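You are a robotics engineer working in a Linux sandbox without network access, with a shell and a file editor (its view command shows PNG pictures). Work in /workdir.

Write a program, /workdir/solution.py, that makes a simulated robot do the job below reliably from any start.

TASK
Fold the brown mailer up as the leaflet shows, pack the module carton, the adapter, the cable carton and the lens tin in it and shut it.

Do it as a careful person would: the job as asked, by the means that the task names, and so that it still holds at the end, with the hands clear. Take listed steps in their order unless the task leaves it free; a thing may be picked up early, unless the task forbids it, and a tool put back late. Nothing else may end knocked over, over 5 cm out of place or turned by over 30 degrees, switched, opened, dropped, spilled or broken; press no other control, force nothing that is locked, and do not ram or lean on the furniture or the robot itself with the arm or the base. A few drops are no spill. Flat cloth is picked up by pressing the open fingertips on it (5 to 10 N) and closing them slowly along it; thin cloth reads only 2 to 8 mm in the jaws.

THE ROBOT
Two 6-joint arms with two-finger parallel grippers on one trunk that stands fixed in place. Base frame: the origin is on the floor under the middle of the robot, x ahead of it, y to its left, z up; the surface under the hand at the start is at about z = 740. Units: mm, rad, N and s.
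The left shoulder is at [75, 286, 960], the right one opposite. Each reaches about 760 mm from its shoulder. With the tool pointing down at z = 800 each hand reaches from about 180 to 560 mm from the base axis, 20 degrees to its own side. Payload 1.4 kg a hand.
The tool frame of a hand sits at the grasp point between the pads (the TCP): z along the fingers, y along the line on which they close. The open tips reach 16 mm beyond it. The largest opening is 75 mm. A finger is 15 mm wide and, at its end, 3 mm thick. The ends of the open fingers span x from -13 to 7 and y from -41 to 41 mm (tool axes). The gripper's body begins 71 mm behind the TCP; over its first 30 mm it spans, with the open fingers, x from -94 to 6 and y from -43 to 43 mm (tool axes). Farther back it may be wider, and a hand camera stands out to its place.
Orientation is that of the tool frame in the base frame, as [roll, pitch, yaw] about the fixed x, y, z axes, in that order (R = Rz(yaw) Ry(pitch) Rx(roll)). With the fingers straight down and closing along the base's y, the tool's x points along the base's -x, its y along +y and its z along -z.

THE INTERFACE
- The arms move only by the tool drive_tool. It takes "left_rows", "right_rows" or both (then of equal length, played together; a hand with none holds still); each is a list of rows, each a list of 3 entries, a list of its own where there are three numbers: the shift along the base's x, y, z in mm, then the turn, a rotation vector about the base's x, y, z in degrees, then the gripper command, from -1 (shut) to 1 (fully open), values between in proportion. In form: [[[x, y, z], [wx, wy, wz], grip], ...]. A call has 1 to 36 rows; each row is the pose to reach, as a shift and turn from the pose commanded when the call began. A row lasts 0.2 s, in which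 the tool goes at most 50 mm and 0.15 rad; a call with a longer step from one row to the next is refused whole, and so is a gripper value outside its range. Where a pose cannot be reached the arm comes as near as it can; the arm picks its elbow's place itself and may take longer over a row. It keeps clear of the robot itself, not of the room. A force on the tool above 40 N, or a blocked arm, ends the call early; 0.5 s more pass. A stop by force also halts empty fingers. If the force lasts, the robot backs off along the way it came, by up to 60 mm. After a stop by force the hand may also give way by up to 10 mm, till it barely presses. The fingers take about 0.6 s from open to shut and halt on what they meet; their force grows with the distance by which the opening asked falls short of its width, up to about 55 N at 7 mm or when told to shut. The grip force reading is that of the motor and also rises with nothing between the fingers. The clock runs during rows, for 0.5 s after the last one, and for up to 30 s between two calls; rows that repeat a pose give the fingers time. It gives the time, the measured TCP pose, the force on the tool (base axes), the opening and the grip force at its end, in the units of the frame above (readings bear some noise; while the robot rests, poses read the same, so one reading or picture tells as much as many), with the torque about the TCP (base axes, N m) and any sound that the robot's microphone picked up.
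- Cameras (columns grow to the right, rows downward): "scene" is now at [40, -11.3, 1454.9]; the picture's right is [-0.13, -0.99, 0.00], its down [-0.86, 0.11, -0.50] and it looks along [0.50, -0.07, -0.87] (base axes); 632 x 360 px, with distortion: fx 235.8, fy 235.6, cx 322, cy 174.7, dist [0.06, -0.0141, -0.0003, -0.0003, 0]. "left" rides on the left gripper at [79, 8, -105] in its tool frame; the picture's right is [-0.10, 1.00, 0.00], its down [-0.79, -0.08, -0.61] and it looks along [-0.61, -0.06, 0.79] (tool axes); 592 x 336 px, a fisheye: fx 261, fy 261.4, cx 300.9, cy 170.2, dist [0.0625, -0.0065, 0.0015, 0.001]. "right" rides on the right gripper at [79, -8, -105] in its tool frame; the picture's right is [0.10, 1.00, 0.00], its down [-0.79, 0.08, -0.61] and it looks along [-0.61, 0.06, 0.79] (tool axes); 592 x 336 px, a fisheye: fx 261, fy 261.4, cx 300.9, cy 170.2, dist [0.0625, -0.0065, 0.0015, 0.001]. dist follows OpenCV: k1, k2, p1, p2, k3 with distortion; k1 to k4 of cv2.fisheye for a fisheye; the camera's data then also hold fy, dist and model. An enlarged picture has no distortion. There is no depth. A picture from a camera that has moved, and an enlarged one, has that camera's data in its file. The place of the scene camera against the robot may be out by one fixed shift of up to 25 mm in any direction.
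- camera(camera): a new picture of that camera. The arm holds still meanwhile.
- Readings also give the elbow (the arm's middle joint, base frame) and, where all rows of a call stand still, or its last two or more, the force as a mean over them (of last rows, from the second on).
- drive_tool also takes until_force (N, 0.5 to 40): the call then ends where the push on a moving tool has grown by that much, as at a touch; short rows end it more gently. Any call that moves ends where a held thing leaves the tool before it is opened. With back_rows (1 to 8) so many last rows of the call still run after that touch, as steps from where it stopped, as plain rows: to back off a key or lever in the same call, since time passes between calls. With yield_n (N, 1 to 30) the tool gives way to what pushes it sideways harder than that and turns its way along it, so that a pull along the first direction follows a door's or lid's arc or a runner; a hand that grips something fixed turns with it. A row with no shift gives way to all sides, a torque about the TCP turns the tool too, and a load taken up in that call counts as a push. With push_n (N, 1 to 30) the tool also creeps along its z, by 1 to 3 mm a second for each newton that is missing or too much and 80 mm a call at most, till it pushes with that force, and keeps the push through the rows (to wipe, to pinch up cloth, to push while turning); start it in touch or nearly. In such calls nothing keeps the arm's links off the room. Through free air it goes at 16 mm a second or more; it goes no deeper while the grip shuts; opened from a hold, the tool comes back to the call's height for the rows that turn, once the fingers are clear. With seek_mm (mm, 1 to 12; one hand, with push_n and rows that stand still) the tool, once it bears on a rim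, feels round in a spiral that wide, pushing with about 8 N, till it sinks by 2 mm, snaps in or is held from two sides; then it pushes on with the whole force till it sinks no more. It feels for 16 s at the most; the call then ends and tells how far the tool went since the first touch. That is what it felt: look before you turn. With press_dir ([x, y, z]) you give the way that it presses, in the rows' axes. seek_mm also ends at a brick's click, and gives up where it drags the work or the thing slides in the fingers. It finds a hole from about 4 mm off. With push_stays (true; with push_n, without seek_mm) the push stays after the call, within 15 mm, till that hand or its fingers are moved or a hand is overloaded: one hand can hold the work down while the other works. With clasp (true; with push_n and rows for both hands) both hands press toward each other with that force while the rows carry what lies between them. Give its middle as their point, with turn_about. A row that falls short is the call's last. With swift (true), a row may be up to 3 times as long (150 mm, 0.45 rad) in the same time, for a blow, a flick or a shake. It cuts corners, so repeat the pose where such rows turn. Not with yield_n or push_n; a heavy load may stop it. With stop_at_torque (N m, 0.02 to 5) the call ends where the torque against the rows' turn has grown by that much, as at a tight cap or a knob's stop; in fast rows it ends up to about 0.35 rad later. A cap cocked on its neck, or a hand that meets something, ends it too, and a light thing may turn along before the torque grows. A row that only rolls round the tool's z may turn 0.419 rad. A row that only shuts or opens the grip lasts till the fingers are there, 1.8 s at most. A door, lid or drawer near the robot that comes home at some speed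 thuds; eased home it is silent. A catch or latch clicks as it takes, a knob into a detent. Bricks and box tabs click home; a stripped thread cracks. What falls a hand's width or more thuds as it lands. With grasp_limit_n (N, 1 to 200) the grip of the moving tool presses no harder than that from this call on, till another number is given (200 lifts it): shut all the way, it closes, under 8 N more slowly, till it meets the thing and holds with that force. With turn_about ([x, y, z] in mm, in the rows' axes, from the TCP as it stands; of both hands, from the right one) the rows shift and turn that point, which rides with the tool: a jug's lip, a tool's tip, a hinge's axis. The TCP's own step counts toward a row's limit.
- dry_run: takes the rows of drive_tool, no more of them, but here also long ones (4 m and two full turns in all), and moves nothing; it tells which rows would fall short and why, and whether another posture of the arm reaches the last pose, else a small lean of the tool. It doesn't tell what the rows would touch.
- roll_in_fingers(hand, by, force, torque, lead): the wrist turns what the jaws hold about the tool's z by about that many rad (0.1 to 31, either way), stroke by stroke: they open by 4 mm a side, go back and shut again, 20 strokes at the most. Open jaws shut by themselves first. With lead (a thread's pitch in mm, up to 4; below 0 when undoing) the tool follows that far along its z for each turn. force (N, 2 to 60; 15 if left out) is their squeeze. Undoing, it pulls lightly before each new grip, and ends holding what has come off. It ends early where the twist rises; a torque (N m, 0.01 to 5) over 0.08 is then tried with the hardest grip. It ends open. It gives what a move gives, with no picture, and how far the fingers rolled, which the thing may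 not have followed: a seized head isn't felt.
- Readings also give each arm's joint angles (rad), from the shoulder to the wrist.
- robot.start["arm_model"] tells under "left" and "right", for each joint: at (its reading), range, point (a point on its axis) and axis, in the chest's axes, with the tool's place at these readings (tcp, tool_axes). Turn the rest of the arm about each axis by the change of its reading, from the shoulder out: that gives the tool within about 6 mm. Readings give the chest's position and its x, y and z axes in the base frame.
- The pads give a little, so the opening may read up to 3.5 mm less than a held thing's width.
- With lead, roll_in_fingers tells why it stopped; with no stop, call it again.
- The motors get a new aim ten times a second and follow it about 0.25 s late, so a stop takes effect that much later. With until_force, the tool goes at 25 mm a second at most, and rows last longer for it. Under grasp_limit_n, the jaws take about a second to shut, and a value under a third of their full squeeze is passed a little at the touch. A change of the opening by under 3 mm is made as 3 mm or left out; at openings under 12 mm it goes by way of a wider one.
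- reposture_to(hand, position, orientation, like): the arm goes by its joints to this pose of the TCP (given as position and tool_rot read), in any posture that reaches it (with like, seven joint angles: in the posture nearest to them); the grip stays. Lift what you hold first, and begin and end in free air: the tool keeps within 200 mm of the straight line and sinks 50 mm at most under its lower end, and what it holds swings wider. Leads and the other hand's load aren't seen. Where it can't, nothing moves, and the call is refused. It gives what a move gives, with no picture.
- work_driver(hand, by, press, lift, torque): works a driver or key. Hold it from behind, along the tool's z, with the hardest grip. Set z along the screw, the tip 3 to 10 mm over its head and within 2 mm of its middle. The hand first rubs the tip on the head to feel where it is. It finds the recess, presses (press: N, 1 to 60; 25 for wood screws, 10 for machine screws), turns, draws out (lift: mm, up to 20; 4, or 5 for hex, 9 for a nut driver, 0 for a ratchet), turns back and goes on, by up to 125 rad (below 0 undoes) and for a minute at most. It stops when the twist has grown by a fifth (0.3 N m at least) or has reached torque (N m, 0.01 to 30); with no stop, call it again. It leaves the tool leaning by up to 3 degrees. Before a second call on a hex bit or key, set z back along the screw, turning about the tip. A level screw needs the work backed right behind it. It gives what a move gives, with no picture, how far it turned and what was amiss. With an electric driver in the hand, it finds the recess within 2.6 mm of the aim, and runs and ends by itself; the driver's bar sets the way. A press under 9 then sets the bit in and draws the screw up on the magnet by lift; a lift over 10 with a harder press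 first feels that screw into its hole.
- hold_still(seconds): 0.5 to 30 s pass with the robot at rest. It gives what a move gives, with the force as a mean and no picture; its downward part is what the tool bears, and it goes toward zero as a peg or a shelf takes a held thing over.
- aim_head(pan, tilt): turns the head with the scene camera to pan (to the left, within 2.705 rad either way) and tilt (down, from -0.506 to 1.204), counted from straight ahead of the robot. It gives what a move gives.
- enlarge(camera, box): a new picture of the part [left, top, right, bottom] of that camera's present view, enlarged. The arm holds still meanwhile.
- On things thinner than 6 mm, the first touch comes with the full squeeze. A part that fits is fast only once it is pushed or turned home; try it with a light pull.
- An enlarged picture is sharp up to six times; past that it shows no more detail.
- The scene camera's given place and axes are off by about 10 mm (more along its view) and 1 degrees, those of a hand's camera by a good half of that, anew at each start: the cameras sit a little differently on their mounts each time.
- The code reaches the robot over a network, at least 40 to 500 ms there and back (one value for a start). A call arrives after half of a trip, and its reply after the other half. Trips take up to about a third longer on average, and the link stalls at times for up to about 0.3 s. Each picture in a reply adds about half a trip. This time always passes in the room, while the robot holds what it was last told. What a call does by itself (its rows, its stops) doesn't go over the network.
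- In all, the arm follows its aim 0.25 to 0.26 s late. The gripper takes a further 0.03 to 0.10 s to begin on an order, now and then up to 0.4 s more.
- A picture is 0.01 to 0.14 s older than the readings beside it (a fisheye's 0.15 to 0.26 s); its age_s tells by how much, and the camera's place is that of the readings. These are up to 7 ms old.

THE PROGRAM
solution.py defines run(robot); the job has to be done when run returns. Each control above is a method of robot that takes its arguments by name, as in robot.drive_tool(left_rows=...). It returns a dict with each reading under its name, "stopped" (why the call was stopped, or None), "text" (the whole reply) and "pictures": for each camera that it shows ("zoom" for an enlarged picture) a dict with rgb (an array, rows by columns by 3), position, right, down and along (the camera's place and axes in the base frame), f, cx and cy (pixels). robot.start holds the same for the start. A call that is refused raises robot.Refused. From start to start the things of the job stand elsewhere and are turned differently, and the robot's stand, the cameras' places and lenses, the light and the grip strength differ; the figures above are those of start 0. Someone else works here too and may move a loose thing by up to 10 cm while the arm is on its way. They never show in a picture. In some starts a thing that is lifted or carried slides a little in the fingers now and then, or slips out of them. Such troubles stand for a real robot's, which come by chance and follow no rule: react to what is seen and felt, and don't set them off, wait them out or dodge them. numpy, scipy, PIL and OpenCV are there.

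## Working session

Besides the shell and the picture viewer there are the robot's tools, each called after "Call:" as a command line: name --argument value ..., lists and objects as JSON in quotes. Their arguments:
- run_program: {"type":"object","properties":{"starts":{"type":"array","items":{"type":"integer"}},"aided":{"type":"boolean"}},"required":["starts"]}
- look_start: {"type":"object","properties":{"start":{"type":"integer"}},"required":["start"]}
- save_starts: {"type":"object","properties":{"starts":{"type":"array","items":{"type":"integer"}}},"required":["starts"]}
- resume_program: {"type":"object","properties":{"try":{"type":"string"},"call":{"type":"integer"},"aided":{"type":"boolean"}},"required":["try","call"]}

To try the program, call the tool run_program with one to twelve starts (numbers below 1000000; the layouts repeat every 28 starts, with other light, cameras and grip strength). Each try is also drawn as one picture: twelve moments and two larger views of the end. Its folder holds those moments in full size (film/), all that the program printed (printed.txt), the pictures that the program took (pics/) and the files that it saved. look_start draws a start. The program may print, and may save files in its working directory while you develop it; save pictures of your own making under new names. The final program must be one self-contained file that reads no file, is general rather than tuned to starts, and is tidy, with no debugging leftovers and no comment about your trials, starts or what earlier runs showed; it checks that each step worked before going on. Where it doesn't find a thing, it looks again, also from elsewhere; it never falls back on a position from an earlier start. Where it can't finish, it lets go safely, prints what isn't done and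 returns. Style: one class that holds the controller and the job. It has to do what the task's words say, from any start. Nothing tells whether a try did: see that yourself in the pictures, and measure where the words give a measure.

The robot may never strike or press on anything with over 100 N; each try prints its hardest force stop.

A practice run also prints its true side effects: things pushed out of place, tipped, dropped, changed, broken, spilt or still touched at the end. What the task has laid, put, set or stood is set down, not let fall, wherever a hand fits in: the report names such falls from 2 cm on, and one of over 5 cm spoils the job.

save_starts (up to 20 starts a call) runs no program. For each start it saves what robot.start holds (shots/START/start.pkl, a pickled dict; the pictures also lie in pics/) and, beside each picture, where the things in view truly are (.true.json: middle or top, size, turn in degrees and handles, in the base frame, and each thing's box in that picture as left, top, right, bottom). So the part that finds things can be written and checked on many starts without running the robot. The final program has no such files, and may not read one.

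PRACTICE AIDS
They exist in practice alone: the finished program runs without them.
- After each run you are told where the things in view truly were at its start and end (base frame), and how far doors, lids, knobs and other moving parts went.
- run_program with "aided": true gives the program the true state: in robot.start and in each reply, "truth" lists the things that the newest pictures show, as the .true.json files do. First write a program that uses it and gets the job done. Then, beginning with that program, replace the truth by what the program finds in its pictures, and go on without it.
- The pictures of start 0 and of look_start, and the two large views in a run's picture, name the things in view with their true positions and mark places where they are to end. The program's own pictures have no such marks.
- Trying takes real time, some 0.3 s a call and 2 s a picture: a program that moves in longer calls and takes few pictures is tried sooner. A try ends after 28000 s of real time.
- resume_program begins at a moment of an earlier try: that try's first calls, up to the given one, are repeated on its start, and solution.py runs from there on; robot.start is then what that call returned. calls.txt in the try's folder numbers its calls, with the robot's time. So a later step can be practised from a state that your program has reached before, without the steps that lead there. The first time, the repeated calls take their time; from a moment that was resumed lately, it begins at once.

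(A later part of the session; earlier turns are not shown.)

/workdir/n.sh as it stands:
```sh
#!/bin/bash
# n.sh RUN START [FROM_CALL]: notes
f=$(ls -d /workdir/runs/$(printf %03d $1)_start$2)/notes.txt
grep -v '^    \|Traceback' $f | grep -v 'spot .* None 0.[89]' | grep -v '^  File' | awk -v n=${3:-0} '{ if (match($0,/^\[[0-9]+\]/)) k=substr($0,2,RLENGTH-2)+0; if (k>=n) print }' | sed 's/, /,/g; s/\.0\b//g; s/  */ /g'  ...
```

```bash
cd /workdir && cat src/d_pack.py
```

```text
    # ------------------------------------------------------------ the table and the things on it

    def survey(self):
        """Finds the things that are not yet packed, the table's edge and what else stands on it."""
        wanted, things = [name for name in THINGS if name not in self.packed], {}
        for spread in (400, 520):
            self.park(spread)
            self.look()
            views = [self.zoom([(x, side * y, TABLE) for x in (230, 790) for y in (-20, 560)]) for side in (-1, 1)]
            paints = [paint_map(view.rgb) for view in views]
            for name in (name for name in wanted if name not in things):
                found = [find_thing(view, self.masked(view, seen, name), THINGS[name], (200, -620), (600, 1240))
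                         for view, seen in zip(views, paints)]
                for score, body in sorted(found, key=lambda match: -match[0]):
                    body = self.spot(name, body) if score > 0.3 and name not in things else None
                    if body is not None:
                        things[name] = body
            if len(things) == len(wanted):
                break
        self.things.update(things)
        self.things.update({name: self.seek(name) for name in wanted if name not in things})
        self.draw_map(views, paints)

    def seek(self, name):
        """Looks for a thing with the hands' cameras: beside the mailer, behind it and in it."""
        for hand in (THINGS[name].hand, OTHER[THINGS[name].hand]):
            s, found = SIDE[hand], []
            for x, y, bearing in [(330, 320, 0), (470, 330, 0), (520, 260, 60), (380, 170, 70)]:
                lookout = pose(rot_z(s * bearing) @ aim(-UP, (-1, 0, 0)), (x, -s * y, TABLE + 180))
                self.come(hand, dict(pose=lookout, grip=1), dict(rows=2))
                view = self.look(hand)
                paints = self.masked(view, paint_map(view.rgb), name)
                found.append(find_thing(view, paints, THINGS[name], (200, -620), (600, 1240)))
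                self.note('   seek', name, hand, found[-1][0], found[-1][1] and found[-1][1].place[:2, 3])
            self.park()
            score, body = max(found, key=lambda match: match[0])
            if score > 0.55:
                return body
        raise Trouble(f"the {name} is not in sight")

    def spot(self, name, body, hand=None):
        """The thing as a close view shows it near where it is thought to be, or None."""
        middle = body.place[:3, 3]
        view = self.look(hand) if hand else self.zoom([middle - 70, middle + 70])
        paints = paint_map(view.rgb) if hand else self.masked(view, paint_map(view.rgb), name)
        score, body = find_thing(view, paints, THINGS[name], middle[:2] - 45, (90, 90), middle[2])
        self.note('   spot', name, hand, score, body and body.place[:2, 3], body and heading(body.place))
        expected = (hand or self.inside(middle)) and body is not None and np.linalg.norm(body.place[:3, 3] - middle) < 14
        return body if score > (0.45 if expected else 0.68) else None

    def masked(self, view, paints, name):
        """The paints without the other packed things, and with a mark where the front wall may hide this one."""
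        masked = np.uint8(paints)
        for other in set(self.packed) - {name}:
            hull = cv2.convexHull(np.int32(project(view, np.vstack(body_corners(self.things[other])))))
            cv2.fillConvexPoly(masked, hull, paint("card"))
        if self.locked:
            masked[silhouette(view, panel_poses(self.box, self.folds), ["front wall"]) > 0] = HIDDEN
        own = (paints == paint(THINGS[name].paint)) & (THINGS[name].paint != "white")
        return np.where(own, paints, masked)

    def draw_map(self, views, paints):
        kinds = [("mat",), ("red",), ("red", "white", "card")]
        right, left = (top_view(view._replace(rgb=np.float32(np.dstack(
            [np.isin(seen, [paint(name) for name in kind]) for kind in kinds]))),
            MAP_CORNER, MAP_SIZE, MAP_STEP, TABLE) for view, seen in zip(views, paints))
        middle = cells((0, 0))[1]
        mat, red, tall = np.moveaxis(np.uint8(np.hstack([right[:, :middle], left[:, middle:]]) > 0.4), -1, 0)
        solid = cv2.morphologyEx(mat, cv2.MORPH_OPEN, disc(8))
        first = int(np.percentile(solid[:, middle - 160:middle + 160].argmax(0), 25))
        self.edge, self.wall = MAP_CORNER + MAP_STEP * np.array([first, np.median(solid[first + 12:first + 140].argmax(1))])
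        eye, poses = views[0].pose[:3, 3], panel_poses(self.box, self.folds)
        known = [np.vstack(body_corners(body)) for body in self.things.values()]
        known += [carry(poses[name], panel.corners) for name, panel in PANELS.items()]
        foreign = 1 - widened(np.max([shadow(eye, points) for points in known], axis=0), 8)
        foreign[:cells((self.edge + 10, 0))[0]] = 0
        low = np.maximum(red, cv2.morphologyEx(1 - mat, cv2.MORPH_OPEN, disc(5))) * foreign
        tall = cv2.morphologyEx(tall * foreign, cv2.MORPH_CLOSE, disc(5))
        self.clutter = np.maximum(14 * low, 80 * cv2.morphologyEx(tall, cv2.MORPH_OPEN, disc(14)))
        self.bare = 1 - low
        self.bare[:cells((self.edge + 10, 0))[0]] = 0

    def heights(self, but=None, box=None, folds=None):
        """How high the table is built up, cell by cell."""
        heights = patch() if self.clutter is None else self.clutter.copy()
        solids = [np.vstack(body_corners(body)) for name, body in self.things.items() if name != but]
        if self.box is not None:
            poses = panel_poses(self.box if box is None else box, self.folds if folds is None else folds)
            solids += [carry(poses[name], panel.corners) for name, panel in PANELS.items()]
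        for points in solids:
            top = np.uint8(np.clip(points[:, 2].max() - TABLE, 0, 255))
            heights = np.maximum(heights, top * patch(cv2.convexHull(np.float32(points[:, :2]))[:, 0]))
        return widened(heights, 5)

    # ------------------------------------------------------------ taking and setting down

    def strain(self, hand, heights, tip, width):
        """How awkward it is to come to a thing with the fingertips there; None if it cannot be done."""
        poses = [tip, backed(tip, 25), backed(tip, 70), raised(tip, 35)]
        room = min(headroom(heights, place, min(OPENING, width + 24)) for place in poses)
        if room < 0.5 or min(map(self.off_wall, poses)) < 0:
            return None
        postures = []
        for place in poses:
            postures.append(self.posture(hand, place))
            if postures[-1] is None or np.abs(postures[-1] - postures[0]).max() > 1:
                return None
        return abs(postures[0][5]) + 0.3 * abs(postures[0][4] - np.pi / 2)

    def grasps(self, hand, heights, body, bearings, leans):
        """The grasps that can be made, lean by lean and the easiest first."""
        for degrees, skew, short in leans:
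            turns = range(0, 360, 20) if body.round else [bearing + side for bearing in bearings for side in {skew, -skew}]
            grasps = [grasp_on(body, bearing, degrees, short / (1 + body.round)) for bearing in turns]
            strains = [self.strain(hand, heights, grasp.frame @ grasp.tip, grasp.width) for grasp in grasps]
            for _, _, index in sorted((grasp.width > 50, strain, index) for index, (grasp, strain)
                                      in enumerate(zip(grasps, strains)) if strain is not None):
                yield grasps[index]

    def packing_grasp(self, name, body, heights):
        """A grasp with which the thing can be set on its berth, or None."""
        thing = THINGS[name]
        bearings, leans = ((90, 270), (8, 18, 0, 26)) if thing.berth[1] > 0 else ((0, 180), (22, 26))
        return next(self.grasps(thing.hand, heights, body, bearings, [(degrees, 0, 0) for degrees in leans]), None)

    def take(self, name, choose):
        """Lifts a thing by the grasp that `choose` gives for it. False if it has to be sought anew."""
        hand = THINGS[name].hand
        for _ in range(3):
            before, grasp = self.things[name], choose(self.things[name])
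            if grasp is None:
                return False
            tip, wide = grasp.frame @ grasp.tip, grip_for(grasp.width + 24)
            way = self.route(hand, backed(tip, 70), self.heights())
            self.move(speed=40, **{hand: [dict(station, grip=wide, rows=1) for station in way] + [dict(rows=2)]})
            body = self.spot(name, before, hand)
            if body is None:
                return False
            change = invert(before.place) @ body.place
            angle = 0 if body.round else (heading(change) + 90) % 180 - 90
            self.things[name] = body._replace(place=before.place @ slide(*change[:2, 3], angle))
            if np.linalg.norm(change[:2, 3]) < 12 and abs(angle) < 10 and (body.size == before.size).all():
                break
        else:
            return False
        tip = self.things[name].place @ invert(before.place) @ tip
        self.move(speed=20, **{hand: [dict(pose=backed(tip, 32))]})
        self.settle(hand, 1.5)
        self.move(speed=8, **{hand: [dict(pose=tip), dict(rows=1)]})
        self.move(squeeze=25, **{hand: [dict(grip=-1, rows=1), dict(rows=6)]})
        if self.holds(hand, grasp):
            self.move(speed=10, **{hand: [dict(pose=raised(tip, 35))]})
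        if not self.holds(hand, grasp):
            self.release(hand, OPENING, 15)
        return self.grip[hand] < -0.99

    def holds(self, hand, grasp):
        self.note('   holds', self.reading[hand + "_finger_gap"], grasp.width, self.reading[hand + "_gripper_force"])
        return -7 < self.reading[hand + "_finger_gap"] - grasp.width < 12

    def release(self, hand, gap, height=35):
        self.move(squeeze=200, **{hand: [dict(grip=grip_for(gap), rows=1), dict(rows=3)]})
        self.move(speed=12, **{hand: [dict(pose=raised(self.goal(hand), height), push=(0, 0, 0))]})

    def set_down(self, hand, grasp, tip, play):
        height = self.goal(hand)[2, 3] - tip[2, 3]
        self.settle(hand, 1.5)
        self.move(speed=10, **{hand: [dict(pose=blend(tip, self.goal(hand), 0.3))]})
        self.move(speed=5, **{hand: [dict(pose=tip), dict(push=(0, 0, -1), rows=2)]})
        self.release(hand, self.reading[hand + "_finger_gap"] + play if self.holds(hand, grasp) else grasp.width, height)

    # ------------------------------------------------------------ making room

    def plan_move(self, name, body, banned, tray):
        """A grasp, and a frame to bring it to off the banned cells, from where the thing can be
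        packed if any such place is free."""
        hand = THINGS[name].hand
        heights, later = self.heights(name), self.heights(name, *tray)
        free = cv2.erode(self.bare * (1 - banned) * (np.maximum(heights, later) == 0), disc(18))
        base = self.true[hand].points[0, :2]
        places = np.array([(x, y) for x in range(280, 680, 15) for y in range(-550, 551, 15)])
        places = places[free[tuple(cells(places).T)] > 0]
        room = cv2.distanceTransform(free, cv2.DIST_L2, 3)[tuple(cells(places).T)] * MAP_STEP
        reach = np.linalg.norm(places - base, axis=1)
        cost = (0.3 * np.linalg.norm(places - body.place[:2, 3], axis=1) + np.maximum(np.abs(reach - 420), 50)
                - 4 * np.minimum(room, 40))
        places = places[np.argsort(cost)][np.sort(cost) < np.inf][:400]
        leans = [(10, 0, 0), (25, 0, 0), (35, 0, 0), (44, 0, 0), (44, 0, 10), (44, 20, 8), (48, 0, 14), (48, 20, 12),
                 (52, 0, 15), (52, 20, 13)]
        spare = None
        for grasp in islice(self.grasps(hand, heights, body, (90, 270, 0, 180), leans), 3):
            for place in places[np.linalg.norm(places - base, axis=1) < 620][:120:2]:
                outward = np.degrees(np.arctan2(*(place - base)[::-1]))
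                for bearing in outward + np.array([0, 45, -45, 80, -80]):
                    frame = pose(rot_z(bearing), (*place, TABLE))
                    moved = body._replace(place=frame @ invert(grasp.frame) @ body.place)
                    if (widened(patch(body_corners(moved)[0]), 6) * (banned | 1 - self.bare | (heights > 0))).any():
                        continue
                    if self.strain(hand, heights, frame @ grasp.tip, grasp.width) is None:
                        continue
                    if self.packing_grasp(name, moved, later) is not None:
                        return grasp, frame
                    spare = spare or (grasp, frame)
        return spare

    def move_thing(self, name, banned, tray):
        """Sets a thing down somewhere else on the table."""
        hand, plan = THINGS[name].hand, []

        def choose(body):
            plan[:] = self.plan_move(name, body, banned, tray) or [None]
            return plan[0]

        if self.take(name, choose):
            grasp, frame = plan
            self.note('move', name, 'to', frame[:2, 3], heading(frame))
            tip = frame @ grasp.tip
            self.move(speed=30, **{hand: self.route(hand, raised(tip, 35), self.heights(name))})
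            self.set_down(hand, grasp, tip, 20)
            self.things[name] = self.things[name]._replace(place=frame @ invert(grasp.frame) @ self.things[name].place)

    def in_the_way(self, banned):
        return [name for name, body in self.things.items()
                if name not in self.packed and (patch(body_corners(body)[0]) * banned).any()]

    def move_off(self, names, banned):
        """Moves things off the banned cells, to where they can be packed from."""
        for name in names:
            self.guarded(f"moving the {name}", lambda: self.move_thing(name, banned, (self.home, TRAY)))
        self.survey()

    def elbow_room(self):
        return patch(flat(self.home, both_sides(HALF_ELBOW_ROOM)))

    def clear_workplace(self):
        self.survey()
        for _ in range(6):
            astray = self.in_the_way(self.elbow_room())
            if not astray:
                return
            self.move_off(astray, self.elbow_room())
        raise Trouble("there is no room to fold the mailer")

    # ------------------------------------------------------------ packing

    def inside(self, points, margin=0):
        """Whether these points lie within the walls of the folded tray, by a margin along u and v."""
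        return len(self.locked) == 2 and (np.abs(carry(invert(self.box), points)[..., :2]) + margin < (90, 55)).all()

    def stowed(self, body):
        """Whether a thing lies in the mailer, clear of where the wings and the tuck flap go."""
        return self.inside(body_corners(body)[0], (6, 1))

    def pack(self, name):
        hand, plan = THINGS[name].hand, []

        def choose(body):
            plan[:] = [self.packing_grasp(name, body, self.heights(name))]
            return plan[0]

        if choose(self.things[name]) is None:
            near = widened(patch(flat(self.box, both_sides([(150, -90), (150, 90)]))), 60)
            self.move_thing(name, near, (self.box, self.folds))
        elif self.take(name, choose):
            self.bring_in(name, plan[0])

    def bring_in(self, name, grasp):
        """Carries a thing round the lid and over the wall and sets it on its berth."""
        thing, hand = THINGS[name], THINGS[name].hand
        frame = self.box @ berth_frame(thing, grasp.width)
        tip = frame @ grasp.tip
        over = pose(at=74 * frame[:3, 2] - 8 * (thing.berth[1] < 0) * self.box[:3, 1]) @ tip
        beside = pose(tip[:3, :3], carry(self.box, (SIDE[hand] * 235, -25, 42)))
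        self.move(speed=30, **{hand: self.route(hand, beside, self.heights(name))})
        if self.holds(hand, grasp):
            rise = pose(tip[:3, :3], carry(self.box, (SIDE[hand] * 150, -25, 82)))
            self.move(speed=20, **{hand: [dict(pose=rise), dict(pose=over)]})
        if not self.holds(hand, grasp):
            return self.move(squeeze=200, **{hand: [dict(grip=1)]})
        self.things[name] = self.things[name]._replace(place=self.box @ raised(slide(*thing.berth, 90), CARD / 2))
        self.set_down(hand, grasp, tip, 13)

    def check_packed(self, name):
        """Looks where a thing has got to, and finds all of them anew if that is not in the mailer."""
        self.inspect({"lid": (-20, 30)})
        body = self.spot(name, self.things[name]) if self.inside(self.things[name].place[:3, 3]) else None
        if body is None:
            self.survey()
        else:
            self.things[name] = body
        self.note('packed?', name, carry(invert(self.box), self.things[name].place[:3, 3]), heading(invert(self.box) @ self.things[name].place))
        if self.stowed(self.things[name]):
            self.packed.append(name)
```

```bash
cd /workdir && cat src/ab_items.py src/f_job.py src/dev.py
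```

```text
# ---------------------------------------------------------------- the things to pack

def paint_map(rgb):
    """The number in PAINTS of each pixel's colour, which is judged against the mat's."""
    logs = np.log(cv2.GaussianBlur(rgb.astype(np.float32), (0, 0), 0.7) + 12)
    shades = np.dstack([logs[..., 0] - logs[..., 1], logs[..., 2] - logs[..., 1], logs[..., 1]])
    mat = card_map(rgb) < 0
    shades -= np.median(shades[mat], axis=0) if mat.sum() > 500 else (-0.27, -0.2, 5)
    paints = np.linalg.norm(shades[..., None, :2] - np.array(list(PAINTS.values())), axis=-1).argmin(-1)
    paints[np.isin(paints, (paint("white"), paint("card"))) & (shades[..., 2] < -0.8)] = DARK
    return paints


def paint(name):
    return list(PAINTS).index(name)


def body_corners(body):
    """The corners of a thing's foot and of its top."""
    if body.round:
        foot = [rot_z(angle) @ (body.size[0] / 2, 0, 0) for angle in range(0, 360, 20)]
    else:
        foot = np.array([(1, 1, 0), (-1, 1, 0), (-1, -1, 0), (1, -1, 0)]) * body.size / 2
    return carry(body.place, foot), carry(body.place, foot + UP * body.size[2])


def close_up(view, image, point, half=150, scale=2.0):
    """A square view of an image around a point, with `scale` pixels to a millimetre there."""
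    ray = point - view.pose[:3, 3]
    camera, distance = pose(aim(ray, view.pose[:3, 0]), view.pose[:3, 3]), np.linalg.norm(ray)
    across, down = np.meshgrid(*[(np.arange(2 * half) - half) / scale] * 2)
    grid = carry(camera, np.dstack([across, down, np.full(down.shape, distance)]))
    return View(sample(image, project(view, grid)), camera, scale * distance, half, None, None)


def fit_body(view, layers, body):
    """A thing's pose near the given one, and how well (up to 1) the picture bears it out.
    The layers tell what may be a part of the thing, what has its own colour and what is ground."""
    near = close_up(view, layers, carry(body.place, UP * body.size[2]))
    near.rgb[..., :2] = cv2.morphologyEx(near.rgb[..., :2], cv2.MORPH_CLOSE, np.ones((9, 9)))

    def shape(points):
        hull = cv2.convexHull(np.int32(np.clip(project(near, points), -999, 999) * 16))
        return cv2.fillConvexPoly(np.zeros(near.rgb.shape[:2], np.uint8), hull, 1, 8, 4)

    def judge(x):
        foot, top = body_corners(body._replace(place=body.place @ slide(*x)))
        whole = shape(np.vstack([foot, top]))
        part, own = cv2.mean(near.rgb, shape(top) if body.round else whole)[:2]
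        ring = cv2.dilate(whole, np.ones((17, 17))) - whole
        return part * min(1, 0.7 + own) + cv2.mean(near.rgb, ring)[2] - 1

    tries = [climb(judge, (0, 0, yaw), (6, 6, 12)) for yaw in ([0] if body.round else range(0, 180, 45))]
    best = climb(judge, max(tries, key=judge), (1, 1, 0 if body.round else 2))
    return judge(best), body._replace(place=body.place @ slide(*best))


def find_thing(view, paints, thing, corner, size, height=TABLE):
    """Score and body of the best match for a thing that stands within a rectangle, or (0, None)."""
    own = np.float32(paints == paint(thing.paint))
    grey = np.isin(paints, (paint("white"), DARK, HIDDEN))
    ground = np.isin(paints, (paint("mat"), paint("card"), HIDDEN))
    layers, step, margin = np.float32(np.dstack([np.maximum(own, 0.9 * grey), own, ground])), 3.0, 60
    corner = np.subtract(corner, margin)
    plan = top_view(view._replace(rgb=layers), corner, np.add(size, 2 * margin), step, height + thing.size[2])
    middle, around = cv2.blur(plan, (9, 9)), cv2.blur(plan[..., 2], (37, 37))
    peaks = (middle[..., 0] * np.minimum(1, 4 * middle[..., 1]) * around)[20:-20, 20:-20].copy()
    width, length, thickness = thing.size
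    lies = [thing.size] if thing.round else [thing.size, (thickness, length, width)]
    best = (0, None)
    for _ in range(3):
        _, peak, _, (column, row) = cv2.minMaxLoc(peaks)
        if peak < 0.15:
            break
        cv2.circle(peaks, (column, row), 15, 0, -1)
        place = pose(at=(*(corner + margin + step * np.array([row, column])), height))
        for lie, trust in zip(lies, (1, 0.9)):
            if best[0] < 0.85:
                score, body = fit_body(view, layers, Body(np.array(lie), thing.round, place))
                best = max(best, (score * trust, body), key=lambda found: found[0])
    return best


# ---------------------------------------------------------------- the table's map

def cells(points):
    """Row and column of points on the map."""
    index = np.round((np.asarray(points)[..., :2] - MAP_CORNER) / MAP_STEP)
    return np.int32(np.clip(index, 0, np.divide(MAP_SIZE, MAP_STEP) - 1))


def patch(*polygons):
    """The map's cells within these polygons."""
    mask = np.zeros(np.int32(np.divide(MAP_SIZE, MAP_STEP)), np.uint8)
    for polygon in polygons:
        cv2.fillPoly(mask, [cells(polygon)[:, ::-1].copy()], 1)
    return mask


def disc(radius):
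    return cv2.getStructuringElement(cv2.MORPH_ELLIPSE, (2 * round(radius / MAP_STEP) + 1,) * 2)


def widened(layer, radius):
    return cv2.dilate(layer, disc(radius))


def shadow(eye, points):
    """What a convex thing hides of the table."""
    cast = eye + (points - eye) * (TABLE - eye[2]) / (points[:, 2:] - eye[2])
    return patch(cv2.convexHull(np.float32(cast[:, :2]))[:, 0])


def flat(place, outline):
    return carry(place, np.c_[outline, np.zeros(len(outline))])


def headroom(heights, tip, gap, laden=False):
    """How far a hand is above all that stands on the table."""
    points = carry(tip, hand_points(gap))
    if laden:
        points = np.vstack([points, tip[:3, 3] + [(x, y, -6) for x in (-30, 0, 30) for y in (-30, 0, 30)]])
    return (points[:, 2] - TABLE - heights[tuple(cells(points).T)]).min()


def grasp_on(body, bearing, degrees, short=0):
    """A grasp with the fingers leaning toward a bearing in the thing's frame, short of its middle."""
    slope, across = np.radians(degrees), np.radians(bearing)
    tip = pose(rot_y(-degrees) @ aim((0, 0, -1), (-1, 0, 0)),
               ((body.size[2] / 2 - 4) * np.tan(slope) - short, 0, 4.5 + 5 * np.sin(slope) ** 2))
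    width = body.size[0] if body.round else body.size[int(abs(np.cos(across)) > 0.7)]
    return Grasp(body.place @ pose(rot_z(bearing)), tip, width)


def berth_frame(thing, width):
    """Where a grasp's frame is to come in the mailer. In the back row the thing is tipped
    forward, which keeps the hand off the lid."""
    u, v = thing.berth
    if v < 0:
        return pose(rot_z(90), (u, v, CARD / 2))
    return pose(rot_x(18), (u, v - width / 2, CARD / 2)) @ pose(rot_z(0 if u < 0 else 180), (0, width / 2, 0))


# ---------------------------------------------------------------- pushing the flat blank
# Places on the table are complex numbers here; those on the blank count from its middle.

def spot_of(points):
    return np.asarray(points)[..., 0] + 1j * np.asarray(points)[..., 1]


def point_of(spots, height=TABLE):
    return np.stack([np.real(spots), np.imag(spots), np.full(np.shape(spots), height)], -1)


def make_pushes():
    """Ways to push with a fingertip on a straight piece of the blank's rim: where the tip lands, where
    it bears, and the blank's shift and turn along the way, as friction all over its face makes them."""
    def distance(point):
        return -cv2.pointPolygonTest(np.float32(OUTLINE), point[:2].tolist(), True)

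    rows, shares = [], np.linspace(0, 1, 7)
    for point, along, outward in zip(*outline_marks(OUTLINE, 17)):
        if all(13 < distance(point + 15 * outward + side * along) < 16.5 for side in (-8, 0, 8)):
            contact, out = spot_of(point - BLANK_MIDDLE), spot_of(outward)
            for slant, length in product((-0.4, 0, 0.4), (8, 15, 25, 40, 60, 90, 130, 180, 250)):
                force = -out * np.exp(1j * slant)
                spin = (np.conj(contact) * force).imag / BLANK_RADIUS**2
                way = shares * length / abs(force + 1j * spin * contact)
                rows.append((contact + 15 * out, contact + 5 * out, length,
                             force * way * np.exp(0.5j * spin * way) * np.sinc(spin * way / (2 * np.pi)), spin * way))
    return Push(*map(np.array, zip(*rows)))


PUSHES = make_pushes()


def blank_state(box):
    return spot_of(carry(box, BLANK_MIDDLE)), np.radians(heading(box))


def blank_at(middle, yaw):
    return pose(rot_z(np.degrees(yaw)), point_of(middle, TABLE + CARD / 2)) @ pose(at=-BLANK_MIDDLE)


def pushed(middle, yaw, stages):
    """The blank's middle and yaw and the fingertip's place at these stages of every push."""
    middles, yaws = middle + np.exp(1j * yaw) * PUSHES.shift[:, stages], yaw + PUSHES.turn[:, stages]
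    return middles, yaws, middles + np.exp(1j * yaws) * PUSHES.bearing[:, None]


def blank_miss(middle, yaw, goal):
    """How far the blank is from its goal; up to 9 is near enough."""
    shift, spin = middle - blank_state(goal)[0], wrap(np.degrees(yaw) - heading(goal))
    return np.sqrt(shift.real**2 + (0.4 * shift.imag) ** 2 + (2.2 * spin) ** 2)

    # ------------------------------------------------------------ the job

    def withdraw(self):
        """Sets down what a hand holds and lifts the hands off whatever they touch, a pressing one last."""
        for hand in sorted(HANDS, key=lambda h: self.reading[h + "_force"][2]):
            gap, here = self.reading[hand + "_finger_gap"], self.actual(hand)
            self.go(hand, 10, dict(pose=here, push=(0, 0, 0), rows=4))
            if gap > 14 and self.grip[hand] < -0.99:
                self.go(hand, 6, dict(pose=raised(here, max(-110, TABLE + 7 - here[2, 3]))))
            if grip_for(gap - 0.8) > self.grip[hand]:
                self.move(squeeze=200, **{hand: [dict(grip=grip_for(gap + 14), rows=4)]})
            if here[2, 3] < TABLE + 215:
                above = raised(self.goal(hand), 75)
                upright = here[2, 2] < -0.45 and self.reaches(hand, above)
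                self.go(hand, 12, dict(pose=above if upright else backed(self.goal(hand), 60)))

    def guarded(self, what, step):
        """Does a step and parks the hands, after taking them off the work if it has gone wrong."""
        for action in (step, self.withdraw, self.withdraw, self.park):
            try:
                action()
                return self.park()
            except (Trouble, self.robot.Refused) as trouble:
                print(f"{what}: {trouble}")
        raise Trouble("the hands are not free to move")

    def attempt(self, what, step, check, done, tries=5):
        """Does a step until a look shows that it has worked; puts right what has been shifted meanwhile."""
        for count in range(tries):
            if done():
                self.mark(what.replace(' ', '_'))
                return
            if self.strayed():
                self.put_back()
            if count > 1 and len(self.locked) < 2:
                self.guarded("the things", self.clear_workplace)
            self.guarded(what, step)
            check()
        if not done():
            raise Trouble(f"{what} did not succeed in {tries} tries")

    def folded(self, degrees, *names):
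        return all(self.folds[name] >= degrees for name in names)

    def fold_tray(self):
        def inspect_walls():
            self.inspect({"front wall": (0, 110), "back wall": (0, 110)})

        self.attempt("raising the front wall", self.raise_front_wall, inspect_walls, lambda: self.folded(76, "front wall"))
        self.attempt("raising the back wall", self.raise_back_wall, inspect_walls, lambda: self.folded(76, "back wall"))
        walls = {"front wall": (74, 100), "back wall": (70, 100)}
        for hand in HANDS[::-1]:
            ears = dict.fromkeys([f"{hand} back ear", f"{hand} front ear"], (-20, 110))
            self.attempt(f"folding the {hand} ears", lambda: self.fold_ears(hand),
                         lambda: self.inspect({**walls, **ears}), lambda: self.folded(68, *ears))
        for hand in HANDS:
            side = dict.fromkeys([f"{hand} outer wall", f"{hand} wall top", f"{hand} inner wall"], (0, 100))
            self.attempt(f"rolling the {hand} wall", lambda: self.roll_wall(hand),
                         lambda: self.inspect(side if self.locked else {**side, **walls}),
                         lambda: hand in self.locked and self.folded(80, f"{hand} outer wall"))

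    def pack_things(self):
        self.survey()
        for name in THINGS:
            self.attempt(f"packing the {name}", lambda: self.pack(name), lambda: self.check_packed(name),
                         lambda: name in self.packed, 8)

    def close_mailer(self):
        self.fold_wings()
        self.attempt("shutting the lid", self.shut_lid, self.inspect_lid, lambda: self.folded(85, "lid", "tuck"))

    def do_job(self):
        stages = [("looking at the flat mailer", self.calibrate), ("bringing it into place", self.place_blank),
                  ("folding the tray", self.fold_tray), ("packing the things", self.pack_things),
                  ("shutting the lid", self.close_mailer)]
        for index, (_, stage) in enumerate(stages):
            try:
                stage()
            except (Trouble, self.robot.Refused) as trouble:
                print(f"Given up: {trouble}. Not done: " + "; ".join(what for what, _ in stages[index:]))
                with suppress(Trouble):
                    self.guarded("letting go", self.withdraw)
                return
        print("The mailer is folded, packed and shut.")
    def note(self, *a):
        print(f"[{self.robot.n}]", *[np.round(x, 2).tolist() if isinstance(x, (np.ndarray, float, np.floating)) else x for x in a])

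    def mark(self, name):
        import pickle
        if os.path.exists(f'mark_{name}.pkl') and name in self.__dict__.setdefault('marked', set()): return
        self.__dict__.setdefault('marked', set()).add(name)
        d = {k: v for k, v in self.__dict__.items() if k != 'robot'}
        d['reading'] = {k: v for k, v in d['reading'].items() if k != 'pictures'}
        d['arms'] = {h: tuple(a) for h, a in d['arms'].items()}; d['true'] = {h: tuple(a) for h, a in d['true'].items()}
        d['things'] = {k: tuple(b) for k, b in d['things'].items()}
        d['scene'] = tuple(d['scene']._replace(rgb=d['scene'].rgb * 0))
        pickle.dump((self.robot.n, d), open(f'mark_{name}.pkl', 'wb'))
        print('MARK', name, 'call', self.robot.n, 'clock', self.reading.get('clock'))

    def state(self, **k):
        pass

    def tell(self, label='', hands=HANDS, pic=False):
        if pic: self.snap()
        shown = self.__dict__.setdefault('shown', {})
        s = ' '.join(f"{k}={v:.0f}" for k, v in sorted(self.robot.fresh.items()) if abs(v - shown.get(k, 0)) > 1.4 or (not hands and abs(v) > 1.4))
        shown.update({k: v for k, v in self.robot.fresh.items() if f'{k}=' in s})
        m = [x for x in self.robot.truth or [] if x['name'] == 'brown mailer']
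        b = f" box{[int(c) for c in m[0]['centre']]} {m[0]['yaw']:.0f} t{m[0]['tilt']}" if m else ''
        if b != shown.get('box'): s += b; shown['box'] = b
        for h in hands:
            B = invert(self.box)
            s += f" | {h[0]} at{np.round(carry(B, self.actual(h)[:3, 3])).astype(int).tolist()} err{np.round(B[:3,:3] @ (self.actual(h)[:3, 3] - self.goal(h)[:3, 3])).astype(int).tolist()} F{np.round(B[:3,:3] @ self.reading[h + '_force']).astype(int).tolist()}"
        print(f"[{self.robot.n}] {label}: {s}".replace(', ', ','))

    def snap(self):
        return self.zoom(carry(self.box, [(-230, -130, 0), (230, -130, 0), (-150, 200, 60), (150, 200, 60)]))


import builtins, os
def print(*a, **k):
    if __name__ == 'core': return builtins.print(*a)
    with open('notes.txt', 'a') as f: builtins.print(*a, file=f)


class Proxy:
    def __init__(self, robot, n=0):
        self._r, self.n, self.start, self.Refused, self.truth, self.log = robot, n, robot.start, robot.Refused, robot.start.get('truth'), []
        self.known, self.fresh = {}, {}
    def __getattr__(self, name):
        f = getattr(self._r, name)
        def call(**k):
            self.n += 1
            r = f(**k)
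            self.truth = r.get('truth', self.truth)
            if 'truth' in r:
                self.fresh = {short(x['name']): x['now'] for x in r['truth'] if 'now' in x}; self.known.update(self.fresh)
            self.log.append((self.n, name, k, {a: b for a, b in r.items() if a != 'pictures'}))
            if r.get('stopped') and 'left the tool' not in str(r['stopped']): print(f'[{self.n}] STOP', str(r['stopped'])[:90])
            for line in r['text'].split('\n'):
                if any(w in line.lower() for w in ('sound', 'click', 'thud', 'heard', 'crack', 'leant')): print(f'[{self.n}] SOUND', line)
            return r
        return call


def run(robot):
    import pickle, base64, zlib, traceback, time
    t0 = time.time()
    if STATE:
        key = min(STATE, key=lambda k: abs(k[-1] - robot.start['clock']) + 30 * np.abs(np.subtract(k[:-1], robot.start.get('left_joint angles', k[:-1]))).sum()) if 'clock' in robot.start else None
        if key is None:
            key = min(STATE, key=lambda k: pick(STATE[k], robot.start))
        n, d = pickle.loads(zlib.decompress(base64.b64decode(STATE[key])))
        p = Packer.__new__(Packer); p.__dict__.update(d); p.robot = Proxy(robot, n)
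        p.arms = {h: Arm(*a) for h, a in p.arms.items()}; p.true = {h: Arm(*a) for h, a in p.true.items()}; p.scene = View(*p.scene); revive(p)
    else:
        p = Packer(Proxy(robot))
    try:
        experiment(p)
    except Exception:
        print(traceback.format_exc()); builtins.print(p.robot.n, ' '.join(x.name for x in traceback.extract_tb(__import__('sys').exc_info()[2])[2:]), traceback.format_exc().splitlines()[-1][:200])
    pickle.dump(p.robot.log, open('log.pkl', 'wb'))
    builtins.print('real time', round(time.time() - t0), 'cpu', round(time.process_time()))


def mkst(p):
    def st(R, at, push=None, off=(0, 0, 0), **k):
        B = p.box
        if push is not None: k['push'] = B[:3, :3] @ np.array(push, float)
        return dict(pose=B @ pose(R, np.array(at, float) - R @ np.array(off, float)), **k)
    return st

def ang(p, name):
    return p.robot.fresh.get(name, float('nan'))

def short(name):
    name = name.replace('brown mailer ', '')
    for a, b in [('left ', 'l'), ('right ', 'r'), ('lid wing', 'W'), ('wing', 'W'), ('wall top', 'T'), ('outer wall', 'O'), ('inner wall', 'I'), ('front ear', 'fe'), ('back ear', 'be'), ('front wall', 'F'), ('back wall', 'B'), ('tuck flap', 'K'), ('tuck', 'K'), ('lid', 'L')]:
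        name = name.replace(a, b)
    return name

LONG = {short(n): n for n in PANELS}
def folds(**k): return {LONG[a]: b for a, b in k.items()}

def revive(p):
    for k, v in dict(head=(0, 1.0), bias={h: np.zeros(6) for h in HANDS}, clicks=0, locked=set(), owed={}, things={}, packed=[], clutter=None, bare=None, edge=None, wall=-485.0).items(): p.__dict__.setdefault(k, v)
    if p.edge is not None: p.__dict__.setdefault('home', pose(rot_z(-90), (max(395, p.edge + 144) if p.edge < 275 else p.edge + 88, 0, 741.5)))
    p.folds = {**dict.fromkeys(PANELS, 0), **p.folds}
    p.things = {k: Body(*b) for k, b in p.things.items()}

def pick(raw, start):
    import pickle, base64, zlib
    n, d = pickle.loads(zlib.decompress(base64.b64decode(raw)))
    cam = list(start['pictures'].values())[0]
    return np.abs(np.subtract(cam['position'], View(*d['scene']).pose[:3, 3])).sum()
```

```bash
cd /workdir && W=200 ./n.sh 77 19 445 | head -60; echo ------; W=200 ./n.sh 77 27 305 | head -50
```

```text
[449] inspect 846 [425.58,2.34] -90.35 L=0/-1
[450] spot cable carton None 0.64 [451.06,-34.24] 0.67
[450] packed? cable carton [36.42,25.71,1.5] 91.02
MARK packing_the_cable_carton call 450 clock 1004
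[452] spot lens tin right 0.74 [424,-385.33] -24
[458] holds 36.5 38 23.4
[459] holds 36.5 38 23.4
[460] holds 36.5 38 23.3
[461] holds 36.5 38 23.2
[467] holds 36.5 38 23.7
[472] inspect 840 [425.44,2.35] -90.47 L=0/-1
[473] spot lens tin None 0.66 [387.02,-33.54] -12
[477] spot lens tin None 0.66 [388,-35] -16
[477] packed? lens tin [37.65,-37.14,-1.5] 74.47
[479] spot lens tin right 0.49 [402.67,-28] 0
[482] inspect 839 [425.58,2.36] -90.44 L=0/-1
[483] spot lens tin None 0.66 [387.67,-35.67] -32
[483] packed? lens tin [38.32,-37.62,-1.5] 58.44
[485] spot lens tin right 0.53 [403,-27.67] -12
[488] inspect 840 [425.44,2.37] -90.55 L=0/-1
[489] spot lens tin None 0.66 [387.67,-35.67] -4
[489] packed? lens tin [38.4,-37.41,-1.5] 86.55
[491] spot lens tin right 0.21 [379.67,-29.33] 0
[494] inspect 840 [425.58,2.38] -90.4 L=0/-1
[495] spot lens tin None 0.67 [387.67,-35.67] -24
[495] packed? lens tin [38.31,-37.64,-1.5] 66.4
[497] spot lens tin right 0.46 [402.67,-29.67] -8
[500] inspect 841 [425.44,2.4] -90.5 L=0/-1
[501] spot lens tin None 0.67 [387.67,-36.67] -24
[501] packed? lens tin [39.4,-37.43,-1.5] 66.5
[503] spot lens tin right 0.45 [402.33,-29.67] -28
[506] inspect 840 [425.58,2.42] -90.47 L=0/-1
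[507] spot lens tin None 0.67 [387.67,-36.67] -4
[507] packed? lens tin [39.39,-37.59,-1.5] 86.47
[509] spot lens tin right 0.43 [402.67,-26.67] 4
[512] inspect 822 [425.71,2.43] -90.44 L=0/-1
[513] spot lens tin None 0.65 [387.67,-35.67] -24
[513] packed? lens tin [38.39,-37.75,-1.5] 66.44
[515] spot lens tin right 0.21 [380.67,-28.33] 8
[518] inspect 823 [425.58,2.45] -90.4 L=0/-1
[519] spot lens tin None 0.67 [387.67,-36.67] -4
[519] packed? lens tin [39.38,-37.64,-1.5] 86.4
Given up: packing the lens tin did not succeed in 8 tries. Not done: packing the things; shutting the lid
[525] end: lT=81 rT=83 box[425,-2,741] -91 t0
------
[309] inspect 866 [373.33,12.2] -92.32 L=4/3
[310] spot module carton None 0.65 [400.48,44.99] 179
[310] packed? module carton [-33.87,25.79,1.5] -88.68
MARK packing_the_module_carton call 310 clock 660.2
[312] spot adapter left 0.89 [599,276.33] 122
[319] STOP stopped in row 2 (left hand): the force on the tool passed its limit at 40 N (the readings
packing the adapter: a move was cut short: stopped in row 2 (left hand): the force on the tool passed its limit at 40 N (the readings are from after the stop); the commanded pose is now the measured o
[325] inspect 917 [373.37,12.2] -92.19 L=4/3
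[331] packed? adapter [-306.85,239.75,-1.5] -149.14
[333] spot adapter left 0.64 [651,320.33] 33.67
[336] inspect 919 [373.35,11.94] -92.29 L=4/3
[342] packed? adapter [-307.54,239.21,-1.5] -149.04
[344] spot adapter left 0.64 [651.67,320.67] 33
[347] inspect 920 [373.35,11.94] -92.27 L=4/3
[353] packed? adapter [-308.89,241.58,-1.5] -149.73
[355] spot adapter left 0.64 [652,319] 33
[358] inspect 918 [373.36,12.2] -92.26 L=4/3
[364] packed? adapter [-307.14,239.39,-1.5] -149.08
[366] spot adapter left 0.63 [649,321.67] 33.33
[369] inspect 918 [373.36,12.19] -92.24 L=4/3
[375] packed? adapter [-307.08,239.48,-1.5] -149.09
[377] spot adapter left 0.64 [653,321.67] 33.33
[380] inspect 920 [373.35,11.92] -92.34 L=4/3
[386] packed? adapter [-309.19,241.22,-1.5] -148.66
[388] spot adapter left 0.64 [650.67,321] 34
[391] inspect 921 [373.36,12.19] -92.19 L=4/3
[397] packed? adapter [-306.87,239.75,-1.5] -149.14
[399] spot adapter left 0.64 [653.67,322.33] 33
[402] inspect 918 [373.36,12.19] -92.17 L=4/3
[408] packed? adapter [-308.22,242.12,-1.5] -149.83
Given up: packing the adapter did not succeed in 8 tries. Not done: packing the things; shutting the lid
[412] end: lT=83 box[372,5,741] -93 t0
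```

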